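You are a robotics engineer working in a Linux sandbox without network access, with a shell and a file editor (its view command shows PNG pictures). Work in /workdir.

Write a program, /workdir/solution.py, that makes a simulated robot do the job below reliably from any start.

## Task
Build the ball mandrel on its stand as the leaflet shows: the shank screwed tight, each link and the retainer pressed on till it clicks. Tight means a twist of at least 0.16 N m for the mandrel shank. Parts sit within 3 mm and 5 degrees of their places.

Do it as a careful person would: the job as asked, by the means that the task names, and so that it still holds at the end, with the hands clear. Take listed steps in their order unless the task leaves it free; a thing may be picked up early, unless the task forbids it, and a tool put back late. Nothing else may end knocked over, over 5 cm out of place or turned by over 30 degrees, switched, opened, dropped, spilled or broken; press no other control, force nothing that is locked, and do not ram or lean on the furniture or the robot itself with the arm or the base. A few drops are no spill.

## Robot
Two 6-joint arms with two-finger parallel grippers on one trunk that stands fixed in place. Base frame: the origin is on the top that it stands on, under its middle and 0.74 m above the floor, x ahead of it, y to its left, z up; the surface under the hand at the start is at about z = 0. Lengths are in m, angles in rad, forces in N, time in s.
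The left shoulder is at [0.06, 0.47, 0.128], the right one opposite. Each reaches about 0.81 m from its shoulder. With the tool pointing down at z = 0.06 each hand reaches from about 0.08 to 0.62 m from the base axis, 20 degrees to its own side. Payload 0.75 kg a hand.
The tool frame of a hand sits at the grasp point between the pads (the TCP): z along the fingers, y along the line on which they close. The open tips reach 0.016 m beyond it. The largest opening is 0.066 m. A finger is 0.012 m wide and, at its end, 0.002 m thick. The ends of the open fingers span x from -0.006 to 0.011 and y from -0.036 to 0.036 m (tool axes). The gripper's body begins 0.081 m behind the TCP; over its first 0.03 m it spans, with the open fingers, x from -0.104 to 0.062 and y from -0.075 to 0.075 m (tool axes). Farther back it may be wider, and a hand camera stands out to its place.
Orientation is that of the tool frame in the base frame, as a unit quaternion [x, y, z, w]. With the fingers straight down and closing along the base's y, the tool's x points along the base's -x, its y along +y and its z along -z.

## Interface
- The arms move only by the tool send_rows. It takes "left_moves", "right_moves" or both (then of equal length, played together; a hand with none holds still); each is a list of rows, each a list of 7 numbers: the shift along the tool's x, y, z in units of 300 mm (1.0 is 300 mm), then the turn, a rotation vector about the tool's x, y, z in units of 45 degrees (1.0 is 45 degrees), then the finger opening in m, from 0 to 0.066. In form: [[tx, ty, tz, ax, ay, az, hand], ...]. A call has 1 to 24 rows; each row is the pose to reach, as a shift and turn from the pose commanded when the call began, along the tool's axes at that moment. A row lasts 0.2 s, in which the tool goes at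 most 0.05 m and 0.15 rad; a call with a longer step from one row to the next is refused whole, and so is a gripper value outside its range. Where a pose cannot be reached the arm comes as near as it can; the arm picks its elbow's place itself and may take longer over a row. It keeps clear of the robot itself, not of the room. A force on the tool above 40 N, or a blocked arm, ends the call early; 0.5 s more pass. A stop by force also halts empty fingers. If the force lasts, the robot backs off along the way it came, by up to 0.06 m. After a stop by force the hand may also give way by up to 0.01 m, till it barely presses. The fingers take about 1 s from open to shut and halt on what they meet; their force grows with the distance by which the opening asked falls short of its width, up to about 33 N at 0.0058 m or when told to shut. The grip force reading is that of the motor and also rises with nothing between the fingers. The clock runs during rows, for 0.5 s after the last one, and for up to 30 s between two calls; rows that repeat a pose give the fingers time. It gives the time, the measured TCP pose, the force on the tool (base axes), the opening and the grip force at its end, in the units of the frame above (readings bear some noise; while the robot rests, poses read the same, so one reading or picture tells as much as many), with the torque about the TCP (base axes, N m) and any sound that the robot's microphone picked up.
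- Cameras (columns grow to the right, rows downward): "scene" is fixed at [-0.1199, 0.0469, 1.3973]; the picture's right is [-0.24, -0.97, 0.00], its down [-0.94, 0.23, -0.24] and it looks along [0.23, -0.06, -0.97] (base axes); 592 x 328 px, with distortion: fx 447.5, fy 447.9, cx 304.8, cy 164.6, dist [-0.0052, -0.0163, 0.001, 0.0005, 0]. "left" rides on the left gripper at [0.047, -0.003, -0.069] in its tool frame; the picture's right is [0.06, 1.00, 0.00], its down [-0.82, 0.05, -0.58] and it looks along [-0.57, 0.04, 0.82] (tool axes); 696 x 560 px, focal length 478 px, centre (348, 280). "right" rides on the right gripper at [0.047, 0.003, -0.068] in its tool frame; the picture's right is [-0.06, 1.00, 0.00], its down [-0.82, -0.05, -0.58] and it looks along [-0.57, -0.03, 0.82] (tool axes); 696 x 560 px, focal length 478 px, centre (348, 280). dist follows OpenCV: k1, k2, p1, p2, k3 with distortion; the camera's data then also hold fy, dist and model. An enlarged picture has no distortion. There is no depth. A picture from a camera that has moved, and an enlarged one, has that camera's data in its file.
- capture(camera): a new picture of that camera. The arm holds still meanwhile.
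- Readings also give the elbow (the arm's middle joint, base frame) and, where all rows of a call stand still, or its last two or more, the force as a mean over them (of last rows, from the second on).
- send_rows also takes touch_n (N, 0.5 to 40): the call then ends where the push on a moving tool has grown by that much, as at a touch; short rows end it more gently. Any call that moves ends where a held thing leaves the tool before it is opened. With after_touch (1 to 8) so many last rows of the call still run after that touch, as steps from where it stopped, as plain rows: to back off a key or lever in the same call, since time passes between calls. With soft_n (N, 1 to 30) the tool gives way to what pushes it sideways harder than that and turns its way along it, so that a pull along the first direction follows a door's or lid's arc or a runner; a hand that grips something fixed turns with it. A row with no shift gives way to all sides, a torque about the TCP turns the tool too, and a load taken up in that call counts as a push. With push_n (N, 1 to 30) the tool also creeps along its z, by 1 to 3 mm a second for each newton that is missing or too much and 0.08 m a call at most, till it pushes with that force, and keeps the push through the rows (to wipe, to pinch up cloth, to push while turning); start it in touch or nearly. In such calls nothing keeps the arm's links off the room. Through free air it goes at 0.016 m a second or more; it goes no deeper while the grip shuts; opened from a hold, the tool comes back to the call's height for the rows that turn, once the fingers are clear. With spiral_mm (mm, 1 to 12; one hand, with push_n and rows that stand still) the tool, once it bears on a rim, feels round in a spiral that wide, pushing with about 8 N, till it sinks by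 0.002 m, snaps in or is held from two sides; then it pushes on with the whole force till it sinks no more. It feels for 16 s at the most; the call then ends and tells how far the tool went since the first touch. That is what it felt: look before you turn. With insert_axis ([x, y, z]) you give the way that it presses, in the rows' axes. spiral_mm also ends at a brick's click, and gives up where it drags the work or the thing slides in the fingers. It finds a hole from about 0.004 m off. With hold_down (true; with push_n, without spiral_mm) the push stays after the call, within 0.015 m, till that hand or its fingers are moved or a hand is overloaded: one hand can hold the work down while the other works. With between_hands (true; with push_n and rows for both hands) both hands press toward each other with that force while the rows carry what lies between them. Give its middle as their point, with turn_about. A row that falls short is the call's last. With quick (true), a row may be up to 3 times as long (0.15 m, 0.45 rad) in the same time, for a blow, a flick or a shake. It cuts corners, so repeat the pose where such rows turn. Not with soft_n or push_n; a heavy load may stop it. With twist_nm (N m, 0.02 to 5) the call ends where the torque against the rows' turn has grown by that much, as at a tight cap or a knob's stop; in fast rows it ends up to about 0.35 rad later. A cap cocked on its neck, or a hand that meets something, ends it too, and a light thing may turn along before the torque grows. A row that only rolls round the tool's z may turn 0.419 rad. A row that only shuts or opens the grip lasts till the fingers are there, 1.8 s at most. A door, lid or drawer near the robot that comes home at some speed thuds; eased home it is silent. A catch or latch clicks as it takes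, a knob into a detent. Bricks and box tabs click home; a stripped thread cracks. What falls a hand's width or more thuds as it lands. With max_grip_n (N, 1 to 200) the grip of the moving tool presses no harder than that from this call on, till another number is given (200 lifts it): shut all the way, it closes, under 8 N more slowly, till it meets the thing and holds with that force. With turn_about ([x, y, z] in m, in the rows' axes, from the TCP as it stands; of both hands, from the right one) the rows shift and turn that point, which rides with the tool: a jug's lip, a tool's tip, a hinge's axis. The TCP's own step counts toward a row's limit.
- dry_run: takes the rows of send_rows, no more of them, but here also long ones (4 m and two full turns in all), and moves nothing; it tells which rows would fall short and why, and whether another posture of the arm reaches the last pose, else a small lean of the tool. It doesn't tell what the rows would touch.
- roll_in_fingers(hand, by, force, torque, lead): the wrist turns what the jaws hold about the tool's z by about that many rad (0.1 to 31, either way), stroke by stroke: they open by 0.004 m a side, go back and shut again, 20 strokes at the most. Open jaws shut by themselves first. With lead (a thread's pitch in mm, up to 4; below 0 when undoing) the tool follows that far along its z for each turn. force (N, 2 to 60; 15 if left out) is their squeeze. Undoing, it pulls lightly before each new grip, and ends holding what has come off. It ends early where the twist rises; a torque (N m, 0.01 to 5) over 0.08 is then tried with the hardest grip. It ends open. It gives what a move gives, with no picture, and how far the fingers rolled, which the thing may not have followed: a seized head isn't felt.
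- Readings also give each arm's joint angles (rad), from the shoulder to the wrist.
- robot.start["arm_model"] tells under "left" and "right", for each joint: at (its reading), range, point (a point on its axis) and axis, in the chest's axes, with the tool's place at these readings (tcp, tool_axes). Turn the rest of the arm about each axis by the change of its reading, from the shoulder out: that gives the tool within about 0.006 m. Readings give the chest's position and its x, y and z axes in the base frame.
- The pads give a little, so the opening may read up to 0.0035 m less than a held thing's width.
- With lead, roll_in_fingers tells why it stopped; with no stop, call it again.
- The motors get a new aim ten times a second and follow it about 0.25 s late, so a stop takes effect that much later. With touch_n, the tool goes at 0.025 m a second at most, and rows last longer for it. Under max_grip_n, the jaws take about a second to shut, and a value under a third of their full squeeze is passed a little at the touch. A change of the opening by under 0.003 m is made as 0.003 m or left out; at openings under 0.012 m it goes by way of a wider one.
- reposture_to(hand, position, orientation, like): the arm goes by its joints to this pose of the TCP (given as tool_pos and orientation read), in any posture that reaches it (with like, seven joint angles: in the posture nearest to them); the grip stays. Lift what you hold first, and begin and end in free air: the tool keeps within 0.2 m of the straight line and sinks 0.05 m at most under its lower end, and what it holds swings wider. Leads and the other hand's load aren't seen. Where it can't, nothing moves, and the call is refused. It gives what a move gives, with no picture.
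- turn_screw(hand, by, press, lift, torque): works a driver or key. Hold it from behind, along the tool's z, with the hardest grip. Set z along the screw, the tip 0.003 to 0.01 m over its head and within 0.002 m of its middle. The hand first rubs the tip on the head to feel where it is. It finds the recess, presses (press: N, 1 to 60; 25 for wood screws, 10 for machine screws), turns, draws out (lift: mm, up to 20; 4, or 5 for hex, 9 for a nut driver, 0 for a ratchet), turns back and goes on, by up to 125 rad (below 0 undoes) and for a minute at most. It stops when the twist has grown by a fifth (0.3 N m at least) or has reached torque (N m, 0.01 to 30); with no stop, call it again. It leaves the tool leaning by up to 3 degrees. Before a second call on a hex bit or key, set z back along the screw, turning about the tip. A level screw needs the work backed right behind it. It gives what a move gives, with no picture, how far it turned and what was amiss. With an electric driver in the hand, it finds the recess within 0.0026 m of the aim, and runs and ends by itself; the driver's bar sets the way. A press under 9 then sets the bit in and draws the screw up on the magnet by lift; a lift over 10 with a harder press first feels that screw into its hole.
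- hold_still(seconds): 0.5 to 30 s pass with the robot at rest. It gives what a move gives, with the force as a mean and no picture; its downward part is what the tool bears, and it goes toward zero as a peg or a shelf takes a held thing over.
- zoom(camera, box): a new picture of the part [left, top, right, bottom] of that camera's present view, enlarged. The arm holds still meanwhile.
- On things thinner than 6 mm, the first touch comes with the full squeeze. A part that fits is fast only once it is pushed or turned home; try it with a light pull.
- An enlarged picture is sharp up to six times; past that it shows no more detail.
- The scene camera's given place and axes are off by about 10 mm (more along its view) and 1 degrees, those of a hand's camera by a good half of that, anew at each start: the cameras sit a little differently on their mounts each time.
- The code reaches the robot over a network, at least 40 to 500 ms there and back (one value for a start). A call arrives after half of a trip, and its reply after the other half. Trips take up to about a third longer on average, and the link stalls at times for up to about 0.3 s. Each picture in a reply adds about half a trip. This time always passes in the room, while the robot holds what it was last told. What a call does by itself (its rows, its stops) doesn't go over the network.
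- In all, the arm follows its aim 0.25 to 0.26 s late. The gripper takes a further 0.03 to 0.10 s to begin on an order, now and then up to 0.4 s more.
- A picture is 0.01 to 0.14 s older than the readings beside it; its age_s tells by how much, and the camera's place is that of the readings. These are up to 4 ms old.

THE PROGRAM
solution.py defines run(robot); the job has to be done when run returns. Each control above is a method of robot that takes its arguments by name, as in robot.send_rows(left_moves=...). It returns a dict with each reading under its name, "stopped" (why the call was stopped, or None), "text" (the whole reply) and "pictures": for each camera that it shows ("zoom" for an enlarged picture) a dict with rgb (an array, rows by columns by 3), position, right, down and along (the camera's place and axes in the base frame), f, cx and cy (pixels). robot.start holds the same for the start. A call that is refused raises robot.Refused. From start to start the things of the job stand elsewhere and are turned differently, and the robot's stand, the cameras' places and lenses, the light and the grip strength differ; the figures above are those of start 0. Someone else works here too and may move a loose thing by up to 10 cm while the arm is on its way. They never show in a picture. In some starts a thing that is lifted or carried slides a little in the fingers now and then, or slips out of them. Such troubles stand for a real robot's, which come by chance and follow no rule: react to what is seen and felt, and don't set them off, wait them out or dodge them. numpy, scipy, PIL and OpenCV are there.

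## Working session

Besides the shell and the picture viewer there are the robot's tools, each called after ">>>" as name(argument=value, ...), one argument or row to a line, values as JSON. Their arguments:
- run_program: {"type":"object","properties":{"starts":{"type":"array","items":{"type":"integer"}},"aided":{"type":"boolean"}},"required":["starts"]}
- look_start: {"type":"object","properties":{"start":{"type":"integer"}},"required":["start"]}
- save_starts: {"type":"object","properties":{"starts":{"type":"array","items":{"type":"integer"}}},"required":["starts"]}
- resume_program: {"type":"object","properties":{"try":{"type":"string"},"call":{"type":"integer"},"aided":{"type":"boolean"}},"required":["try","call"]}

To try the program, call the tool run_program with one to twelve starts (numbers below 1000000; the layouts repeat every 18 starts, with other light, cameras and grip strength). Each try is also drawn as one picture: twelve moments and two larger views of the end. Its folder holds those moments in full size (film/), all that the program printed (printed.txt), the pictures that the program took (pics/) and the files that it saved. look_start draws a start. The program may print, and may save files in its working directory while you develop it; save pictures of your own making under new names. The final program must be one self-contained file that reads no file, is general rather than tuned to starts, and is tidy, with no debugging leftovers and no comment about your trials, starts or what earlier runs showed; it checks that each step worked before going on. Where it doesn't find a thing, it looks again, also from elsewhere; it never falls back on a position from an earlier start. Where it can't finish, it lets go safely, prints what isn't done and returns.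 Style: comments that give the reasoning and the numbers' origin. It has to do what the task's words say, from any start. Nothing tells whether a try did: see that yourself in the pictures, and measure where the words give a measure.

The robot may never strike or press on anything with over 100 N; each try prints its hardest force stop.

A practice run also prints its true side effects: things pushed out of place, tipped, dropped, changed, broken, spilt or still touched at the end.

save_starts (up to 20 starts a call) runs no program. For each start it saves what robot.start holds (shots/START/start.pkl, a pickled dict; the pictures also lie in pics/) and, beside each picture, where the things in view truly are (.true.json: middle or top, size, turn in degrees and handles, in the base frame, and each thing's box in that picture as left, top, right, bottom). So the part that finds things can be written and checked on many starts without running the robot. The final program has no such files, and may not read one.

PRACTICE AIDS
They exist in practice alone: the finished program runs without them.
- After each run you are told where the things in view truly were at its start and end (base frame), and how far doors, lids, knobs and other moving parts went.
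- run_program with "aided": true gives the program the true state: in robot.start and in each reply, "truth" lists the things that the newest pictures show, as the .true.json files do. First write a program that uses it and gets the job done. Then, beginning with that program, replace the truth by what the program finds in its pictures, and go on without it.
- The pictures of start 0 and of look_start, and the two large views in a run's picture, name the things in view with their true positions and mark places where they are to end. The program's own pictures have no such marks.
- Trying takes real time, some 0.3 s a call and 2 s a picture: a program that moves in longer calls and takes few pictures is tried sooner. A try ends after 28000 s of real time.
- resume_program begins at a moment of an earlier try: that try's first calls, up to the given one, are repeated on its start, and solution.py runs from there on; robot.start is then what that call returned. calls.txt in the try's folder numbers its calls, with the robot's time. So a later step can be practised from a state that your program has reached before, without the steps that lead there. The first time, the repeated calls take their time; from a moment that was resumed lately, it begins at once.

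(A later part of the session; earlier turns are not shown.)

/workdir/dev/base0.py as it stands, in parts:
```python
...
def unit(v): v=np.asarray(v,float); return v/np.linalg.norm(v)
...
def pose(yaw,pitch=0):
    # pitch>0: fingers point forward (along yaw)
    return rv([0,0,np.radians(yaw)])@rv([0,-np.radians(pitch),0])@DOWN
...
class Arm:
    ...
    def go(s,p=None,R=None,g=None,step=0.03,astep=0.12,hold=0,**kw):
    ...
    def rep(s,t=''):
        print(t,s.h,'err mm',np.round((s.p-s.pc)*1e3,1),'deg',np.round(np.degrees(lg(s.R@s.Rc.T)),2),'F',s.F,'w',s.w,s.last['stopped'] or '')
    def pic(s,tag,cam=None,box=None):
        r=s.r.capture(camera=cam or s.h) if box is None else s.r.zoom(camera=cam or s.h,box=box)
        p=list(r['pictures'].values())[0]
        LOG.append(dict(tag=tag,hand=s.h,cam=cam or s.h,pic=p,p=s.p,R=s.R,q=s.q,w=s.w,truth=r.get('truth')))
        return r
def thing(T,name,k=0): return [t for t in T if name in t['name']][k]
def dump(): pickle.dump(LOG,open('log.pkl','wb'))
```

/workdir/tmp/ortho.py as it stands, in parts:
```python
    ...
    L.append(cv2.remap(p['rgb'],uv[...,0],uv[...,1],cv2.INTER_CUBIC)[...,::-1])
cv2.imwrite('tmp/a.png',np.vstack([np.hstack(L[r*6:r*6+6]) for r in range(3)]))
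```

```bash
cd /workdir; ls runs/004_start0; head -c 2500 runs/004_start0/printed.txt; cat > dev/mont.py <<'EOF'
import cv2,numpy as np,sys,pickle
def mont(ims,cols,out='tmp/a.png',w=None,labels=None):
    if w: ims=[cv2.resize(i,(w,int(round(w*ims[0].shape[0]/ims[0].shape[1]))),interpolation=cv2.INTER_AREA) for i in ims]
    else: ims=[cv2.resize(i,ims[0].shape[1::-1]) for i in ims]
    if labels:
        for i,l in zip(ims,labels): cv2.putText(i,str(l),(4,16),0,0.5,(0,0,0),3); cv2.putText(i,str(l),(4,16),0,0.5,(0,255,255),1)
    while len(ims)%cols: ims.append(np.zeros_like(ims[0]))
    cv2.imwrite(out,np.vstack([np.hstack(ims[r:r+cols]) for r in range(0,len(ims),cols)]))
if __name__=='__main__':
    L=pickle.load(open(sys.argv[1]+'/log.pkl','rb'))
    idx=eval(sys.argv[2]); idx=[i for i in idx if i<len(L)]
    mont([np.ascontiguousarray(L[i]['pic']['rgb'][...,::-1]) for i in idx],int(sys.argv[3]),w=int(sys.argv[4]),labels=['%d %s'%(i,L[i]['tag']) for i in idx])
EOF
python3 dev/mont.py runs/004_start0 "[0,1,3,5,7,8,9,10,12,19,20,21]" 4 480
```

```text
calls.txt
film
film.png
log.pkl
pics
printed.txt
solution.py
/workdir/runs/004_start0 True
away left err mm [-1.1 -2.6  1.3] deg [-0.    0.34  0.11] F [ 6.4 -4.4  2.8] w 0.066 
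clock: 2.0
left_tool_pos: [0.2989, 0.3274, 0.2313]
left_orientation: [-0.001, 1.0, 0.0, -0.003]
left_ft_force: [6.4, -4.4, 2.8]
left_ft_torque: [0.09, 0.13, 0.0]
left_gripper_width: 0.066
left_grasp_force: 0.1
left_joint angles: [0.536, -0.264, 0.0, 1.841, 0.003, 1.571, 0.536]
left_elbow: [0.0422, 0.48, 0.4329]
right_tool_pos: [0.3445, -0.0736, 0.2305]
right_orientation: [-0.003, 1.0, -0.007, -0.005]
right_ft_force: [-3.8, -5.8, -5.4]
right_ft_torque: [0.18, -0.07, -0.01]
right_gripper_width: 0.066
right_grasp_force: 0.1
right_joint angles: [0.948, 0.517, 0.0, 0.815, 0.0, 1.827, 0.942]
right_elbow: [0.177, -0.3079, 0.359]
left joints allow a turn about the tool's z of: [3.491, -2.443]
chest position: [0.0001, -0.0001, 0.1279]
chest axes: [[1.0, 0.0, 0.0], [0.0, 1.0, 0.0], [0.0, 0.0, 1.0]] ['stopped', 'text', 'clock', 'left_tool_pos', 'left_orientation', 'left_ft_force', 'left_ft_torque', 'left_gripper_width', 'left_grasp_force', 'left_joint angles', 'left_elbow', 'right_tool_pos', 'right_orientation', 'right_ft_force', 'right_ft_torque', 'right_gripper_width', 'right_grasp_force', 'right_joint angles', 'right_elbow', "left joints allow a turn about the tool's z of", 'chest position', 'chest axes', 'truth', 'pictures'] []
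steel right err mm [-1.7  1.2  4. ] deg [-0.11  0.11 -0.11] F [3.1 5.2 0.6] w 0.066 
taken ['stopped', 'text', 'taken', 'truth', 'pictures']
steel2 right err mm [-2.3 -1.   5. ] deg [ 0.32 -0.42 -0.17] F [-8.2 -7.5 -1.3] w 0.066 
steel3 right err mm [ 0.7  0.7 -6.3] deg [-0.43  0.82 -0.62] F [ 8.1  8.7 -1.5] w 0.066 
black right err mm [-0.6 -2.3  2.6] deg [-0.   -0.23  0.23] F [ -7.1 -13.1  -2.5] w 0.066 
stand right err mm [  0.1   0.8 -11.6] deg [-1.17  0.13 -0.33] F [ 3.7  9.4 -2. ] w 0.066 
stand2 right err mm [ 1.  -0.9 -6.9] deg [-0.99 -0.15 -0.29] F [ 3.5 11.6 -1.4] w 0.066 
ret right err mm [15.1 28.  12. ] deg [ 2.58 -2.99  1.46] F [ 1.5  5.3 -0.2] w 0.066 
x0.001 right err mm [14.2 27.4 11.5] deg [ 2.52 -2.76  1.58] F [0.  3.8 2.1] w 0.066 
x0.001 right err mm [13.7 26.8 11.4] deg [ 2.41 -2.79  1.58] F [-0.5  0.3 -0.2] w 0.066 
x0.001 right err mm [12.6 26.7 11.3] deg [ 2.3  -2.83  1.47] F [0.1 1.  0.2] w 0.066 
x0.001 right err mm [13.1 26.4 11.5] deg [ 2.41 -2.79  1.58] F [-0.1  0.5 -0.3] w 0.066 
x-0.001 right err mm [14.1 26.4 11.5] deg [ 2.27 -2.71  1.58] F [ 0.5  0.7 -0.1] w 0.066 
x-0.001 right err mm [14.7 
```

View /workdir/tmp/a.png

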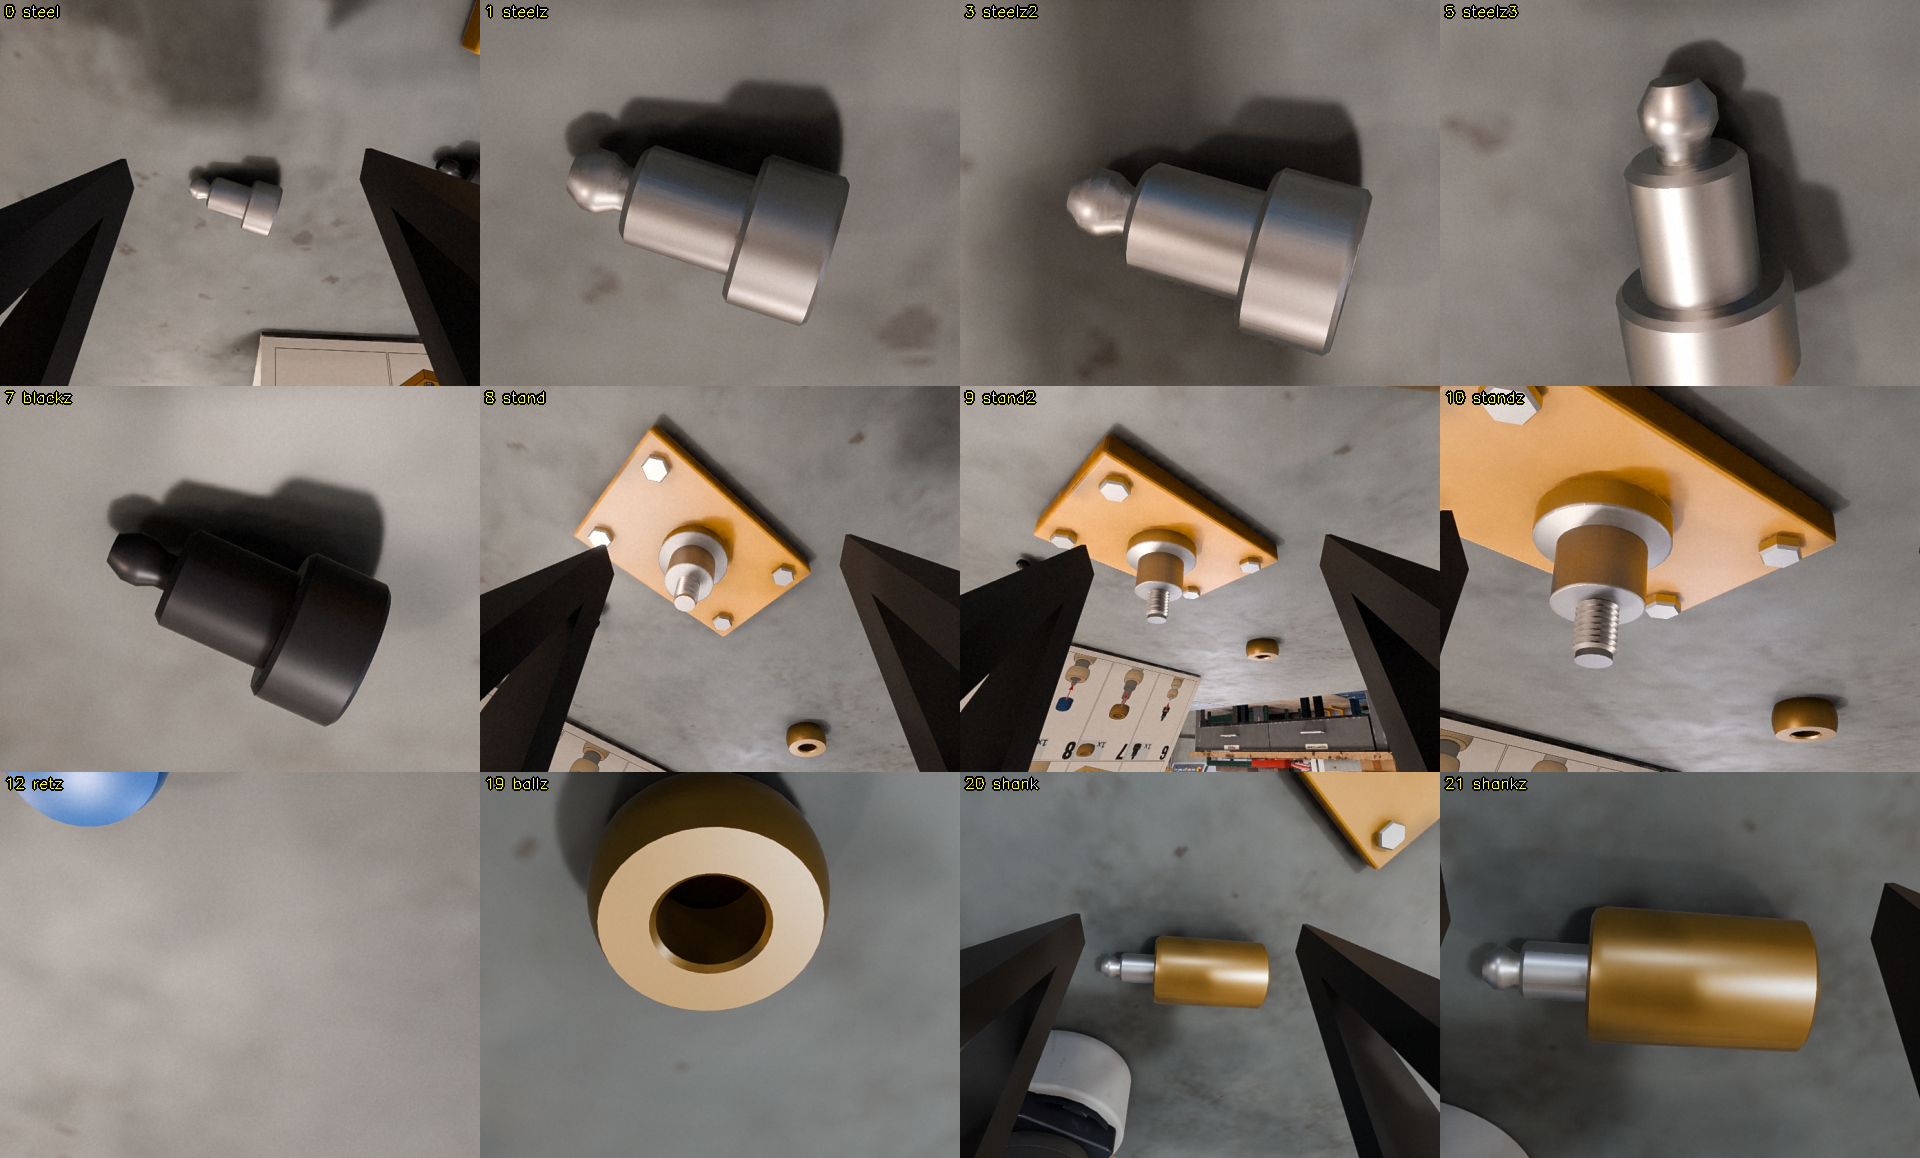

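```bash
cd /workdir; cat dev/base0.py > solution.py; cat >> solution.py <<'EOF'
def short(r): return ' | '.join(l for l in r['text'].split('\n') if not l.startswith(('left_','right_','chest','clock','left j','right j')))
def run(robot):
    T=robot.start['truth']
    A=Arm(robot,'right'); L=Arm(robot,'left')
    def look(A,X,yaw,pitch,d,tag):
        R=pose(yaw,pitch); cam=np.array([0.047,0,-0.069]); al=unit([-0.57,0,0.82]); dn=unit([-0.82,0,-0.57])
        p=np.array(X)-R@(cam+d*al)
        r=A.go(p,R,hold=2); A.rep(tag); print(short(r)); A.pic(tag)
        return r
    print(robot.dry_run(right_moves=[[0,0,0.1,0,0,0,0.066]]))
    print(robot.dry_run(right_moves=[[0,0,0.1,0,0,0,0.066],[-1,0,0,0,0,0,0.066],[1.0,0.3,0.3,0,0,0,0.066],[0,0,0,0,0,5,0.066]]))
    A.go([0.3,-0.15,0.2],pose(0),g=0.03)
    L.go([0.3,0.3,0.25],pose(-90,30))
    look(L,[0.3,-0.15,0.3],-90,55,0.35,'side')
    A.go(R=pose(90)); L.pic('front')
    A.go(R=pose(-90)); L.pic('back')
    A.go([0.3,-0.3,0.2],pose(0),g=0.066)
    S=[0.286,0.049,0.03]
    for yaw,pitch,d in ((-60,0,0.16),(-60,20,0.15),(-60,40,0.2),(-90,0,0.2),(-30,-20,0.2),(-30,10,0.25)):
        look(L,np.array(S)+[0,0,0.02 if pitch>30 else 0],yaw,pitch,d,'stand')
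    L.go([0.25,0.25,0.2])
    look(A,thing(T,'retainer')['centre'],100,-15,0.15,'ret'); A.pic('retz',box=[232,187,464,373])
    A.go([0.3,-0.2,0.2],pose(60,0))
    look(A,thing(T,'shank')['centre'],130,10,0.18,'shank'); A.pic('shankz',box=[174,140,522,420])
    A.go([0.3,-0.2,0.2],pose(60,0))
    look(L,thing(T,'black')['centre'],-100,20,0.13,'black'); L.pic('blackz',box=[232,187,464,373])
    L.go([0.3,0.2,0.2])
    look(L,thing(T,'ball',0)['centre'],-45,25,0.13,'ball'); L.pic('ballz',box=[174,140,522,420])
    dump()
EOF
```

```text
(no output)
```

>>> run_program(
  starts=[0],
  aided=true,
)

```text
start 0: the program ran to its end; ended at 69 s after 40 calls; force stops 0; side effects: none; picture: runs/005_start0/film.png
truly, at the start (base frame, m): mandrel ball middle [0.378, 0.243, 0.009], turned 76.0 degrees; mandrel ball middle [0.248, 0.221, 0.009], turned -169.0 degrees; mandrel ball middle [0.172, 0.333, 0.009], turned -177.0 degrees; mandrel shank middle [0.141, 0.006, 0.019], turned 127.0 degrees; steel mandrel link middle [0.39, -0.117, 0.01], turned -103.0 degrees; black mandrel link middle [0.383, -0.007, 0.01], turned -112.0 degrees; blue ball retainer middle [0.127, -0.337, 0.009], turned -135.0 degrees; leaflet middle [0.633, 0.098, 0.133], turned -95.0 degrees
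truly, at the end (base frame, m): mandrel ball middle [0.378, 0.243, 0.009], turned 76.0 degrees; mandrel ball middle [0.248, 0.221, 0.009], turned -169.0 degrees; mandrel ball middle [0.172, 0.333, 0.009], turned -177.0 degrees; mandrel shank middle [0.141, 0.006, 0.019], turned 127.0 degrees; steel mandrel link middle [0.39, -0.117, 0.01], turned -103.0 degrees; black mandrel link middle [0.383, -0.007, 0.01], turned -112.0 degrees; blue ball retainer middle [0.127, -0.337, 0.009], turned -135.0 degrees; leaflet middle [0.633, 0.098, 0.133], turned -95.0 degrees
d; another posture of the arm reaches the last pose)', 'right hand would fall short': 'row 2, 3, 4 (row 2: the arm is stretched; short by 0.227 m and 0.0 rad; another posture of the arm reaches the last pose)', 'truth': [{'name': 'mandrel ball', 'centre': [0.378, 0.243, 0.009], 'size': [0.037, 0.037, 0.017], 'yaw': 76.0, 'tilt': 0, 'foot_top_z': [0.0, 0.017]}, {'name': 'mandrel ball', 'centre': [0.248, 0.221, 0.009], 'size': [0.037, 0.037, 0.017], 'yaw': -169.0, 'tilt': 0, 'foot_top_z': [0.0, 0.017]}, {'name': 'mandrel ball', 'centre': [0.172, 0.333, 0.009], 'size': [0.037, 0.037, 0.017], 'yaw': -177.0, 'tilt': 0, 'foot_top_z': [0.0, 0.017]}, {'name': 'mandrel shank', 'centre': [0.141, 0.006, 0.019], 'size': [0.038, 0.038, 0.088], 'yaw': 127.0, 'tilt': 90, 'foot_top_z': [0.0, 0.038]}, {'name': 'steel mandrel link', 'centre': [0.39, -0.117, 0.01], 'size': [0.024, 0.024, 0.042], 'yaw': -103.0, 'tilt': 103, 'foot_top_z': [-0.006, 0.026]}, {'name': 'black mandrel link', 'centre': [0.383, -0.007, 0.01], 'size': [0.024, 0.024, 0.042], 'yaw': -112.0, 'tilt': 103, 'foot_top_z': [-0.006, 0.026]}, {'name': 'blue ball retainer', 'centre': [0.127, -0.337, 0.009], 'size': [0.024, 0.024, 0.018], 'yaw': -135.0, 'tilt': 0, 'foot_top_z':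 [0.0, 0.018]}, {'name': 'leaflet', 'centre': [0.633, 0.098, 0.133], 'size': [0.42, 0.193, 0.265], 'yaw': -95.0, 'tilt': 0, 'foot_top_z': [0.0, 0.265]}], 'pictures': {}}
side left err mm [-2.7  3.5 -0.8] deg [ 0.2  -0.   -0.18] F [-5.2  4.4 -3.3] w 0.066 

stand left err mm [1.8 1.2 2.5] deg [ 0.08 -0.31 -0.1 ] F [-4.6  7.2  0.3] w 0.066 

stand left err mm [ 1.   0.8 -4.7] deg [0.76 0.05 0.32] F [ 4.4 -7.7 -2.4] w 0.066 

stand left err mm [ 2.5 -0.7 -1.9] deg [ 0.65 -0.05  0.08] F [ 4.3 -6.7 -2.6] w 0.066 

stand left err mm [-0.8  0.4  2.6] deg [-0.16 -0.    0.4 ] F [-3.6  6.2 -1.1] w 0.066 

stand left err mm [0.5 0.4 0.7] deg [ 0.13 -0.49  0.06] F [-7.1 10.5 -2. ] w 0.066 

stand left err mm [ 0.9 -1.3 -5.1] deg [ 0.76 -0.07  0.03] F [ 2.2 -9.5  0.8] w 0.066 

ret right err mm [7.6 3.6 5.8] deg [ 1.16 -0.71 -4.33] F [2.7 4.6 1.3] w 0.066 
right hand out of reach, approached as far as the arm can: row 15 (row 15: the arm would meet the robot's body; short by 0.009 m and 0.07 rad)
shank right err mm [27.1 -5.4  7.7] deg [ 0.24 -0.7  -3.91] F [-3.9 -7.9 -1.1] w 0.066 

black left err mm [-0.5 -0.8  2.5] deg [ 0.12 -0.21 -0.01] F [-0.5  1.2  1.8] w 0.066 

ball left err mm [ 1.  -1.6  3.9] deg [-0.59 -0.3  -0.29] F [0.4 0.3 4.2] w 0.066
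```

```bash
cd /workdir; head -c 250 runs/005_start0/printed.txt; echo; python3 dev/mont.py runs/005_start0 "[0,1,2,3,4,5,6,7,8,10,12,14]" 4 480
```

```text
{'stopped': None, 'text': 'every row is in reach', 'every row is in reach': '', 'truth': [{'name': 'mandrel ball', 'centre': [0.378, 0.243, 0.009], 'size': [0.037, 0.037, 0.017], 'yaw': 76.0, 'tilt': 0, 'foot_top_z': [0.0, 0.017]}, {'name': 'mandrel 
```

View /workdir/tmp/a.png

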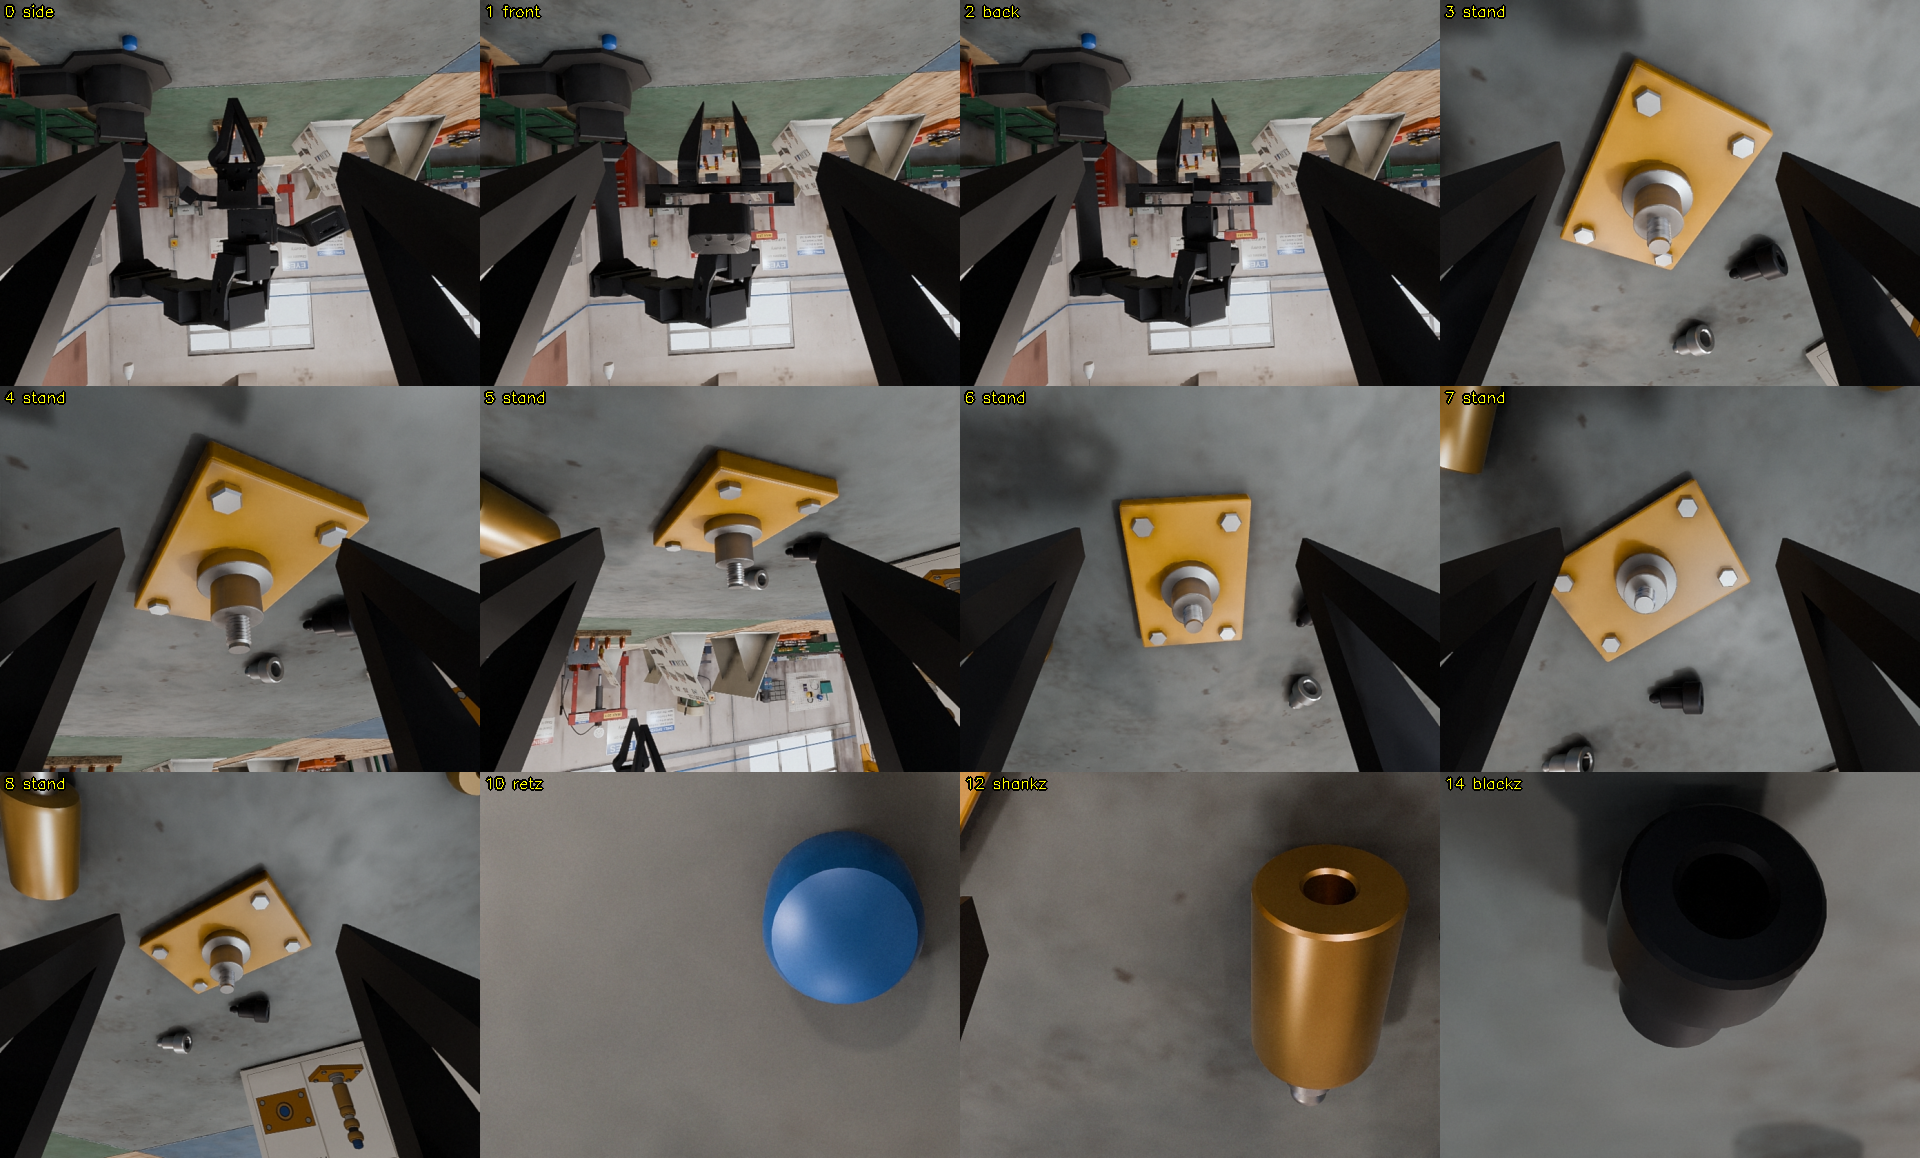

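```bash
cd /workdir; cat > tmp/g.py <<'EOF'
import pickle,numpy as np,cv2
L=pickle.load(open('runs/005_start0/log.pkl','rb'))
out=[]
for i,ax in ((0,'x'),(2,'y')):
    p=L[i]['pic']; s=0.0005
    u=np.arange(-0.16,0.16,s); v=np.arange(0.30,-0.04,-s)
    X=np.array([0.3,-0.15,0.2])+u[None,:,None]*np.array([-1,0,0])+v[:,None,None]*np.array([0,0,1])
    d=X-p['position']; z=d@p['along']
    im=cv2.remap(p['rgb'],(p['cx']-.5+p['f']*(d@p['right'])/z).astype('f4'),(p['cy']-.5+p['f']*(d@p['down'])/z).astype('f4'),cv2.INTER_CUBIC)[...,::-1]
    im=(255*(im/255.)**0.55).astype('u1').copy()
    for k in range(-15,16,5):
        x=int((k/100+0.16)/s); cv2.line(im,(x,0),(x,680),(0,255,0),1); cv2.putText(im,str(k),(x+2,12),0,.4,(0,0,255))
    for k in range(0,31,5):
        y=int((0.30-k/100)/s); cv2.line(im,(0,y),(640,y),(0,255,0),1); cv2.putText(im,str(k),(2,y-2),0,.4,(0,0,255))
    out.append(im)
cv2.imwrite('tmp/a.png',np.hstack(out))
L=pickle.load(open('runs/004_start0/log.pkl','rb'))
import sys; sys.path.insert(0,'dev'); from mont import mont
mont([(255*(L[i]['pic']['rgb'][...,::-1]/255.)**0.6).astype('u1') for i in (11,14,15,17)],2,out='tmp/b.png')
EOF
python3 tmp/g.py
```

```text
(no output)
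```

View /workdir/tmp/a.png

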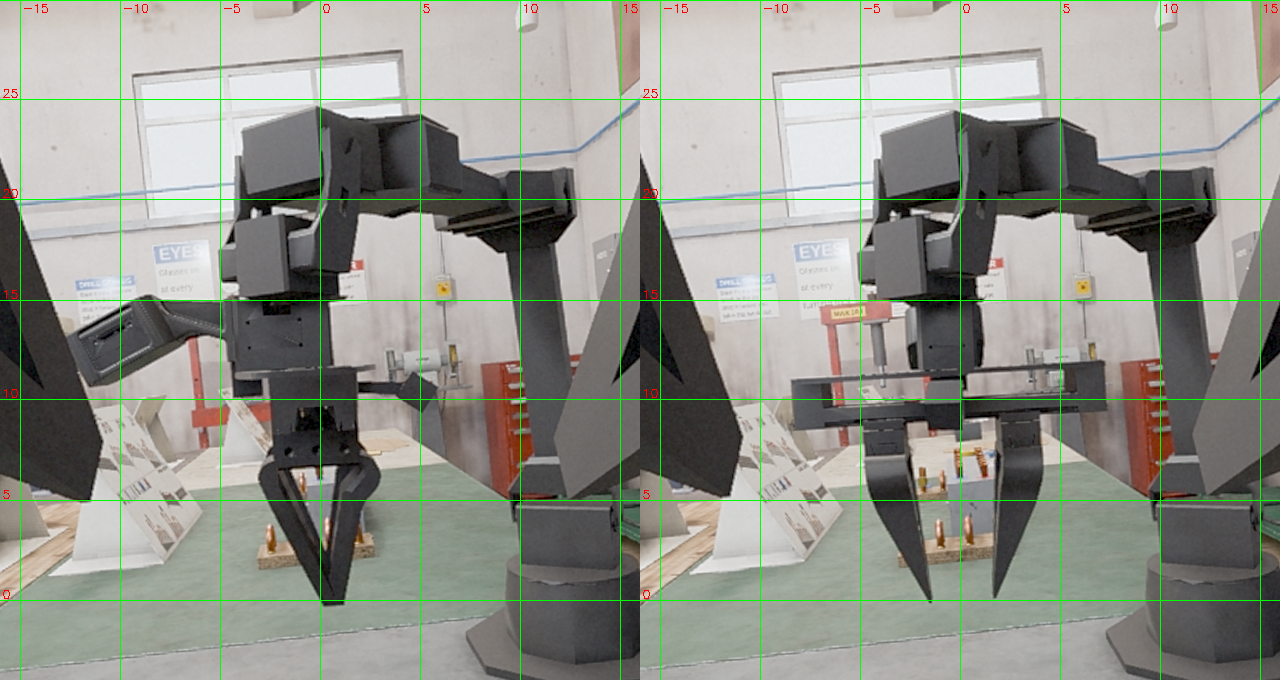

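View /workdir/tmp/b.png

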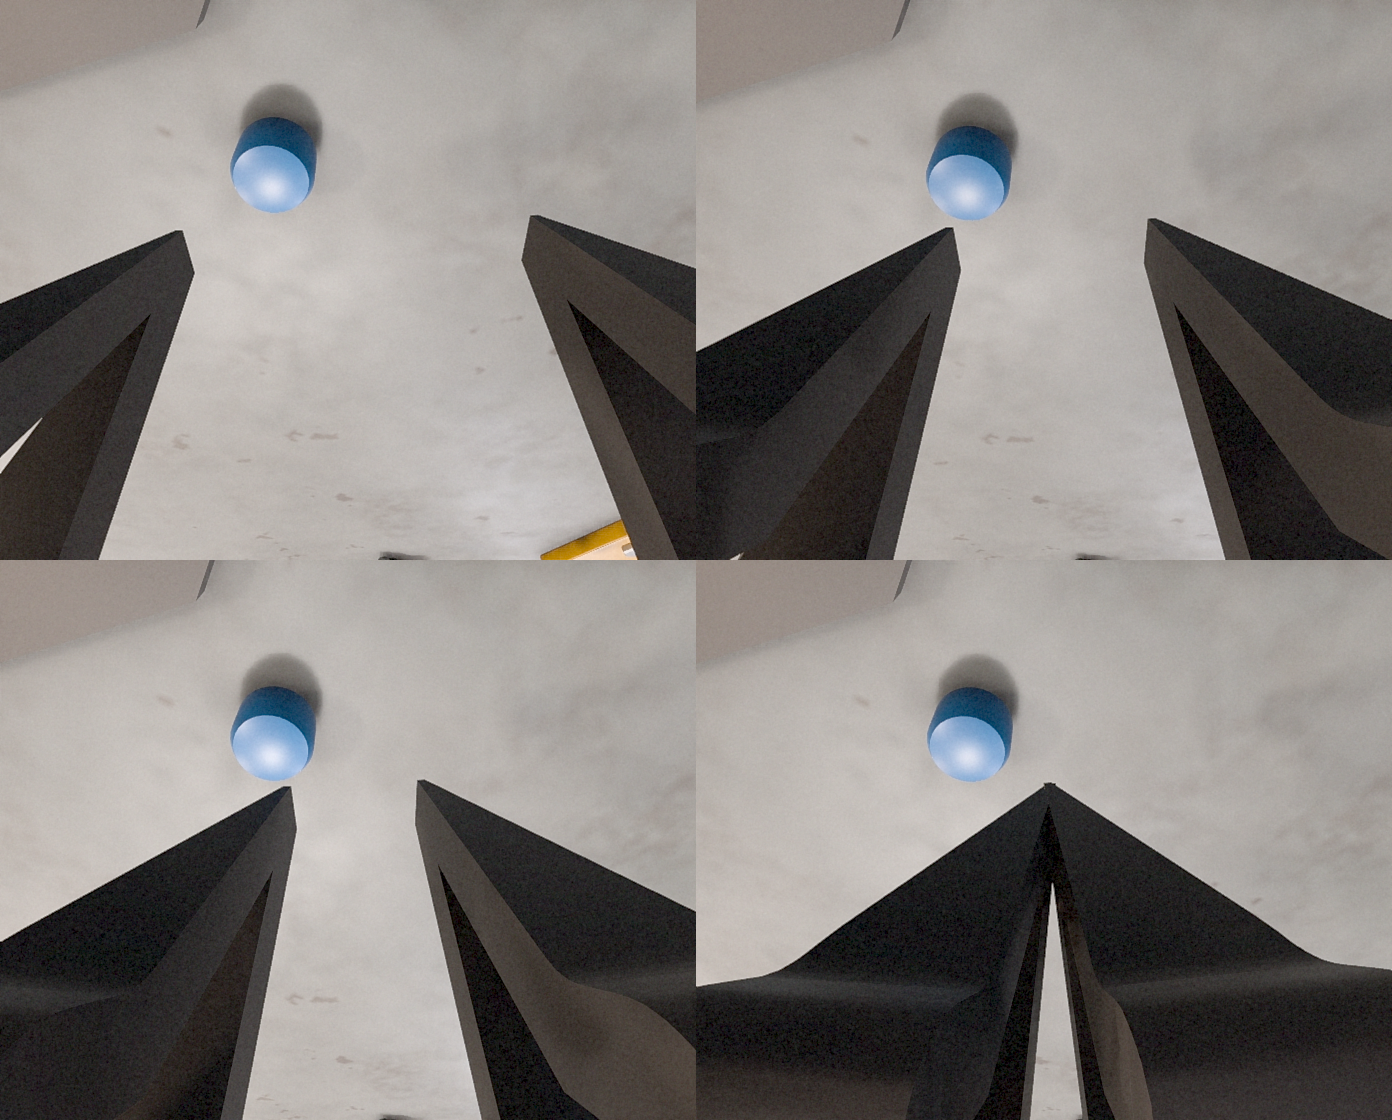

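```bash
cd /workdir; cat > dev/vis0.py <<'EOF'
import numpy as np, cv2, pickle, sys
from scipy.spatial.transform import Rotation as Rot
from scipy.optimize import least_squares
np.set_printoptions(precision=4, suppress=True, linewidth=200)
def rv(v): return Rot.from_rotvec(v).as_matrix()
def lg(R): return Rot.from_matrix(R).as_rotvec()
def unit(v): v=np.asarray(v,float); return v/np.linalg.norm(v,axis=-1,keepdims=True)
class View:
    def __init__(s,p):
        s.rgb=p['rgb']; s.pos=np.array(p['position'],float)
        U,_,V=np.linalg.svd(np.array([p['right'],p['down'],p['along']])); s.R=U@V
        s.f=p['f']; s.c=np.array([p['cx'],p['cy']])-0.5
        s.img=cv2.GaussianBlur(np.log(s.rgb.astype('f4')+25),(0,0),0.8)
    def project(s,X):
        d=(X-s.pos)@s.R.T; return s.c+s.f*d[...,:2]/d[...,2:]
    def ray(s,uv):
        uv=np.asarray(uv,float); d=np.concatenate([(uv-s.c)/s.f,np.ones(uv.shape[:-1]+(1,))],-1); return d@s.R
    def at_z(s,uv,z):
        d=s.ray(uv); return s.pos+d*((z-s.pos[2])/d[...,2:])
    def sample(s,uv):
        uv=uv.astype('f4'); return cv2.remap(s.img,uv[...,0],uv[...,1],cv2.INTER_LINEAR,borderMode=cv2.BORDER_REPLICATE)
def lathe(prof,o,a,C,crease,nl=10,nc=40):
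    """fixed-count samples; returns P,T,visible,id"""
    prof=np.asarray(prof,float)*1e-3
    c=C-o; h=c@a; ex=c-h*a; rho=np.linalg.norm(ex); ex/=rho; ey=np.cross(a,ex); B=np.array([ex,ey,a])
    r,z=prof.T; dr=np.diff(r); dz=np.diff(z)
    P=[];T=[];V=[];I=[]
    phi=(np.arange(nc)+.5)*2*np.pi/nc
    front=dz[:,None]*(rho*np.cos(phi)-r[:-1,None])-dr[:,None]*(h-z[:-1,None])>0
    for k in range(len(r)):
        f0=front[max(k-1,0)]; f1=front[min(k,len(dr)-1)]
        v=(f0|f1) if crease[k] else (f0^f1)
        P.append(np.c_[r[k]*np.cos(phi),r[k]*np.sin(phi),np.full(nc,z[k])]); T.append(np.c_[-np.sin(phi),np.cos(phi),0*phi]); V.append(v&(r[k]>0)); I+=[k]*nc
    for k in range(len(dr)):
        cs=(r[k]-dr[k]*(z[k]-h)/(dz[k] if abs(dz[k])>1e-9 else 1e-9))/rho
        ok=abs(cs)<1 and dz[k]>0; cs=np.clip(cs,-1,1)
        n=nl if k in LONG(prof) else 2
        t=(np.arange(n)+.5)/n
        for sg in (-1,1):
            e=np.array([cs,sg*np.sqrt(1-cs*cs),0])
            P.append((r[k]+t*dr[k])[:,None]*e+(z[k]+t*dz[k])[:,None]*[0,0,1]); T.append(np.tile(unit(dr[k]*e+[0,0,dz[k]]),(n,1))); V.append(np.full(n,ok)); I+=[100+k]*n
    P=np.vstack(P);T=np.vstack(T);V=np.concatenate(V)
    return P@B+o,T@B,V,np.array(I)
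def LONG(prof): return set(np.where(np.diff(prof[:,1])>0.0065)[0])
def hidden(prof,o,a,C,P):
    prof=np.asarray(prof,float); s=10
    m=np.zeros((int(prof[:,1].max()*s)+22,int(prof[:,0].max()*s)+3),'u1')
    poly=np.vstack([[[-1,prof[0,1]]] if prof[0,0]<0.01 else np.zeros((0,2)),prof,[[-1,prof[-1,1]]] if prof[-1,0]<0.01 else np.zeros((0,2))])
    cv2.fillPoly(m,[np.round((poly+[0,1])*s).astype('i4')],1); m=cv2.erode(m,np.ones((3,3)))
    d=np.geomspace(0.0004,0.1,40); Q=(P[:,None]+d[:,None]*unit(C-P)[:,None]-o)*1e3
    z=Q@a; r=np.sqrt(np.maximum((Q**2).sum(-1)-z*z,0))
    return m[np.clip(np.round((z+1)*s).astype(int),0,m.shape[0]-1),np.clip(np.round(r*s).astype(int),0,m.shape[1]-1)].any(1)
def normals(v,P,T):
    uv=v.project(P); t=unit(v.project(P+1e-4*T)-uv); return uv,t,t[:,::-1]*[1,-1]
def match(v,P,T,sig):
    uv,t,n=normals(v,P,T); s=np.linspace(-3*sig-1,3*sig+1,int(12*sig)+9)
    pr=sum(v.sample(uv[:,None]+s[:,None]*n[:,None]+k*t[:,None]) for k in (-3,-1.5,0,1.5,3))/5
    g=np.linalg.norm(np.gradient(pr,s,axis=1),axis=-1)
    pk=(g[:,1:-1]>=g[:,:-2])&(g[:,1:-1]>g[:,2:])
    sc=pk*np.minimum(g[:,1:-1],0.2)*np.exp(-s[1:-1]**2/2/sig**2)
    k=sc.argmax(1)+1; i=np.arange(len(k))
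    den=g[i,k-1]-2*g[i,k]+g[i,k+1]; off=np.clip(0.5*(g[i,k-1]-g[i,k+1])/np.minimum(den,-1e-9),-.5,.5)
    ss=s[k]+off*(s[1]-s[0]); h,w=v.rgb.shape[:2]
    ins=(uv[:,0]>3)&(uv[:,0]<w-4)&(uv[:,1]>3)&(uv[:,1]<h-4)
    return uv+ss[:,None]*n,n,np.clip((g[i,k]-0.02)/0.05,0,1)*ins*(sc.max(1)>0)
def draw(v,P,scale=1,box=None,col=(0,255,0),im=None):
    if im is None: im=cv2.resize((255*(v.rgb[...,::-1]/255.)**0.7).astype('u1'),None,fx=scale,fy=scale,interpolation=cv2.INTER_CUBIC)
    for u in (v.project(P)+.5)*scale-.5:
        if np.all(np.abs(u)<1e4): cv2.circle(im,tuple(np.round(u*16).astype(int)),14,col,-1,cv2.LINE_AA,4)
    return im
EOF
cat > dev/fitlink.py <<'EOF'
from vis0 import *
from mont import mont
L=pickle.load(open('runs/004_start0/log.pkl','rb')); L2=pickle.load(open('runs/005_start0/log.pkl','rb'))
def ax(yaw,tilt): y,t=np.radians([yaw,tilt]); return np.array([np.cos(y)*np.sin(t),np.sin(y)*np.sin(t),np.cos(t)])
def init(v,u0,u1,z0,z1,Ln):
    k=696/480; p0=v.at_z(np.array(u0)*k,z0); p1=v.at_z(np.array(u1)*k,z1)
    sc=Ln/np.linalg.norm(p1-p0); p0=v.pos+(p0-v.pos)*sc; p1=v.pos+(p1-v.pos)*sc
    return p0,unit(p1-p0)
def joint(name,views,poses,shape,x0,crease,sx=1.0,sigs=(8,6,4,3,2,2,1.5,1.5,1.2,1.2)):
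    x=np.array(x0,float); n=len(x); x0=x.copy()
    def up(ps,d): 
        e1=unit(np.cross(ps[1],[0.3,0.2,1])); e2=np.cross(ps[1],e1); return ps[0]+d[:3]*1e-3,unit(ps[1]+0.02*(d[3]*e1+d[4]*e2))
    for it,sig in enumerate(sigs):
        M=[]
        for v,(o,a) in zip(views,poses):
            P,T,V,I=lathe(shape(x),o,a,v.pos,crease); V&=~hidden(shape(x),o,a,v.pos,P)
            q,nn,w=match(v,P[V],T[V],sig); M.append((V,q,nn,w))
        def res(y):
            out=[(y[:n]-x0)/sx*(30 if it<2 else 1)]
            for j,(v,(V,q,nn,w)) in enumerate(zip(views,M)):
                o,a=up(poses[j],y[n+5*j:n+5*j+5]); P=lathe(shape(y[:n]),o,a,v.pos,crease)[0][V]
                out.append(((v.project(P)-q)*nn).sum(1)*w); out.append(y[n+5*j:n+5*j+5]*0.1)
            return np.concatenate(out)
        r=least_squares(res,np.r_[x,np.zeros(5*len(views))],loss='cauchy',f_scale=sig/2,max_nfev=8)
        x=r.x[:n]; poses=[up(poses[j],r.x[n+5*j:n+5*j+5]) for j in range(len(views))]
    print(name,np.round(shape(x),2).tolist(),'mad',np.median(abs(r.fun[abs(r.fun)>1e-6])))
    ims=[]
    for v,(o,a) in zip(views,poses):
        P,T,V,I=lathe(shape(x),o,a,v.pos,crease); V&=~hidden(shape(x),o,a,v.pos,P); ims.append(draw(v,P[V])); print(o,a)
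    return ims
if __name__=='__main__':
    def link(x): return [(x[0],x[1]),(x[2],0),(12-x[3],0),(12,x[3]),(12,x[4]-x[5]),(12-x[5],x[4]),(x[6],x[4]),(x[6],x[7]-x[8]),(x[6]-x[8],x[7]),(x[9],x[7]),(x[9],x[10]),(x[11],x[12]),(x[13],x[14]),(x[15],x[16]),(x[17],x[18]),(0,x[18])]
    x0=[5.5,1.2,6.7,.8,14,.8,7.5,32,1,3.2,34,4.6,35.5,5,37.5,4,40,2.7,42]
    cr=[1,1,1,1,1,1,1,1,1,1,0,0,0,0,1,0]
    vs=[View(L[i]['pic']) for i in (1,3,5,7)]
    ps=[init(vs[0],(342,252),(90,176),.012,.003,.042),init(vs[1],(383,270),(110,198),.012,.003,.042),init(vs[2],(272,375),(232,86),.012,.003,.042),init(vs[3],(350,268),(115,166),.012,.003,.042)]
    ims=joint('link',vs,ps,link,x0,cr)
    def shank(x): return [(x[0],x[1]),(x[2],0),(19-x[3],0),(19,x[3]),(19,x[4]-x[5]),(19-x[5],x[4]),(x[6],x[4]),(x[6],x[7]-x[8]),(x[6]-x[8],x[7]),(x[9],x[7]),(x[9],x[10]),(x[11],x[12]),(x[13],x[14]),(x[15],x[16]),(x[17],x[18]),(0,x[18])]
    x0=[6,1.2,7.2,1,60,1.5,7.5,78,1,3.2,80,4.6,81.5,5,83.5,4,86,2.7,88]
    vs=[View(L[21]['pic']),View(L2[12]['pic'])]
    ps=[init(vs[0],(358,212),(44,196),.019,.019,.088),init(vs[1],(369,116),(347,325),.019,.019,.088)]
    ims+=joint('shank',vs,ps,shank,x0,cr)
    mont(ims,3,w=640)
EOF
PYTHONPATH=dev python3 dev/fitlink.py
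```

```text
Traceback (most recent call last):
  File "/workdir/dev/fitlink.py", line 1, in <module>
    from vis0 import *
  File "/workdir/dev/vis0.py", line 1, in <module>
    import numpy as np, cv2, pickle, sys
ModuleNotFoundError: No module named 'cv2'
```

View /workdir/tmp/a.png

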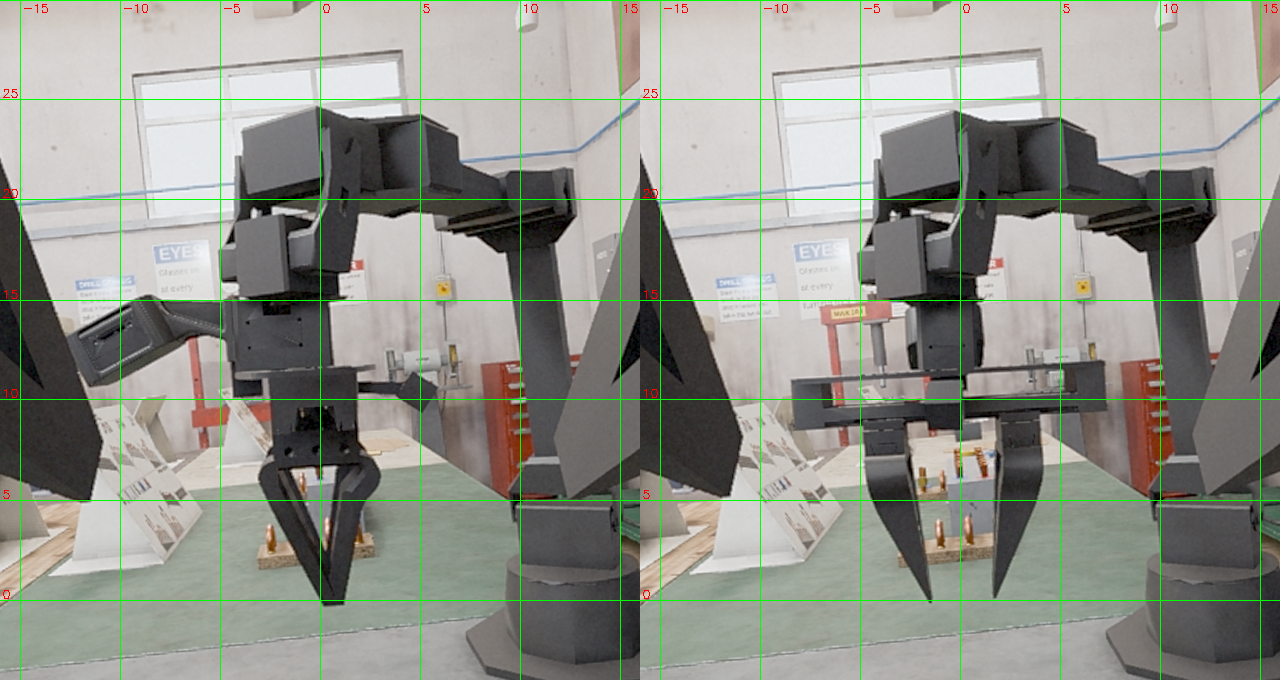

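```bash
cd /workdir; python3 dev/fitlink.py
```

```text
link [[5.5, 1.2], [6.7, 0.0], [12.03, 0.0], [12.0, -0.03], [12.0, 13.05], [11.99, 13.06], [7.93, 13.06], [7.93, 30.45], [6.71, 31.67], [3.29, 31.67], [3.29, 32.81], [4.96, 36.42], [4.96, 38.22], [3.9, 39.69], [3.06, 41.8], [0.0, 41.8]] mad 0.3761448311136689
[ 0.4017 -0.1026  0.0135] [-0.2622 -0.9383 -0.2253]
[ 0.4024 -0.0994  0.0146] [-0.2659 -0.9408 -0.2103]
[ 0.397  -0.0979  0.0201] [-0.2689 -0.933  -0.2393]
[0.3992 0.0063 0.0143] [-0.3776 -0.8984 -0.2241]Traceback (most recent call last):
  File "/workdir/dev/fitlink.py", line 42, in <module>
    ims+=joint('shank',vs,ps,shank,x0,cr)
         ~~~~~^^^^^^^^^^^^^^^^^^^^^^^^^^^
  File "/workdir/dev/fitlink.py", line 24, in joint
    r=least_squares(res,np.r_[x,np.zeros(5*len(views))],loss='cauchy',f_scale=sig/2,max_nfev=8)
    return func(*args, **kwargs)
    result = trf(vector_fun.fun, vector_fun.jac, x0, f0, J0, lb, ub, ftol, xtol,
                 gtol, max_nfev, x_scale, loss_function, tr_solver,
                 tr_options.copy(), verbose, callback=callback_wrapped)
    return trf_no_bounds(
        fun, jac, x0, f0, J0, ftol, xtol, gtol, max_nfev, x_scale,
        loss_function, tr_solver, tr_options, verbose, callback=callback)
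    f_new = fun(x_new)
    self._update_fun()
    ~~~~~~~~~~~~~~~~^^
    self.f = self.fun_wrapped(xp_copy(self.x))
             ~~~~~~~~~~~~~~~~^^^^^^^^^^^^^^^^^
    return np.atleast_1d(self.fun(x))
                         ~~~~~~~~^^^
    return self.f(x, *self.args, **self.kwargs)
           ~~~~~~^^^^^^^^^^^^^^^^^^^^^^^^^^^^^^
  File "/workdir/dev/fitlink.py", line 21, in res
    o,a=up(poses[j],y[n+5*j:n+5*j+5]); P=lathe(shape(y[:n]),o,a,v.pos,crease)[0][V]
                                         ~~~~~~~~~~~~~~~~~~~~~~~~~~~~~~~~~~~~~~~^^^
IndexError: boolean index did not match indexed array along axis 0; size of axis is 748 but size of corresponding boolean axis is 732
```

```bash
cd /workdir; sed -i 's/n=nl if k in LONG(prof) else 2/n=nl if crease[k]==2 else 3/' dev/vis0.py; sed -i 's/cr=\[1,1,1,1,1,1,1,1,1,1,0,0,0,0,1,0\]/cr=[1,1,1,2,1,1,2,1,1,1,0,0,0,0,1,0]/; s/sx=1.0/sx=0.3/; s/mont(ims,3,w=640)/mont(ims,3,w=660)/' dev/fitlink.py; sed -i 's/x0=\[5.5,1.2,6.7,.8,14,.8,7.5,32,1,3.2,34,4.6,35.5,5,37.5,4,40,2.7,42\]/x0=[5.5,1.2,6.7,1,14,1,8,32,1,3.2,33.5,5,36.5,5,38,4,40,2.8,42]/; s/x0=\[6,1.2,7.2,1,60,1.5,7.5,78,1,3.2,80,4.6,81.5,5,83.5,4,86,2.7,88\]/x0=[6,1.2,7.2,1,60,1.5,8,78,1,3.2,79.5,5,82.5,5,84,4,86,2.8,88]/' dev/fitlink.py; python3 dev/fitlink.py
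```

```text
link [[5.5, 1.2], [6.7, 0.0], [12.02, 0.0], [12.0, -0.02], [12.0, 13.12], [12.0, 13.12], [7.97, 13.12], [7.97, 30.73], [6.74, 31.96], [3.5, 31.96], [3.5, 33.64], [4.98, 36.63], [4.95, 39.06], [4.3, 40.07], [3.04, 42.06], [0.0, 42.06]] mad 0.37008436659087857
[ 0.4022 -0.1024  0.013 ] [-0.2551 -0.9377 -0.2358]
[ 0.4027 -0.0993  0.0136] [-0.2641 -0.9415 -0.2095]
[ 0.3972 -0.0975  0.0194] [-0.2695 -0.9358 -0.2274]
[0.3997 0.0066 0.0135] [-0.3699 -0.9038 -0.2152]
shank [[6.33, 1.13], [7.36, 0.0], [17.94, 0.0], [19.0, 1.06], [19.0, 58.13], [18.06, 59.06], [8.09, 59.06], [8.09, 76.84], [6.89, 78.05], [4.32, 78.05], [4.32, 79.57], [5.26, 82.48], [5.14, 84.03], [4.63, 86.07], [2.77, 88.65], [0.0, 88.65]] mad 0.3017007410228984
[ 0.1646 -0.0228  0.0157] [-0.6917  0.7219  0.0209]
[ 0.1645 -0.033   0.0268] [-0.5807  0.8139  0.0193]
```

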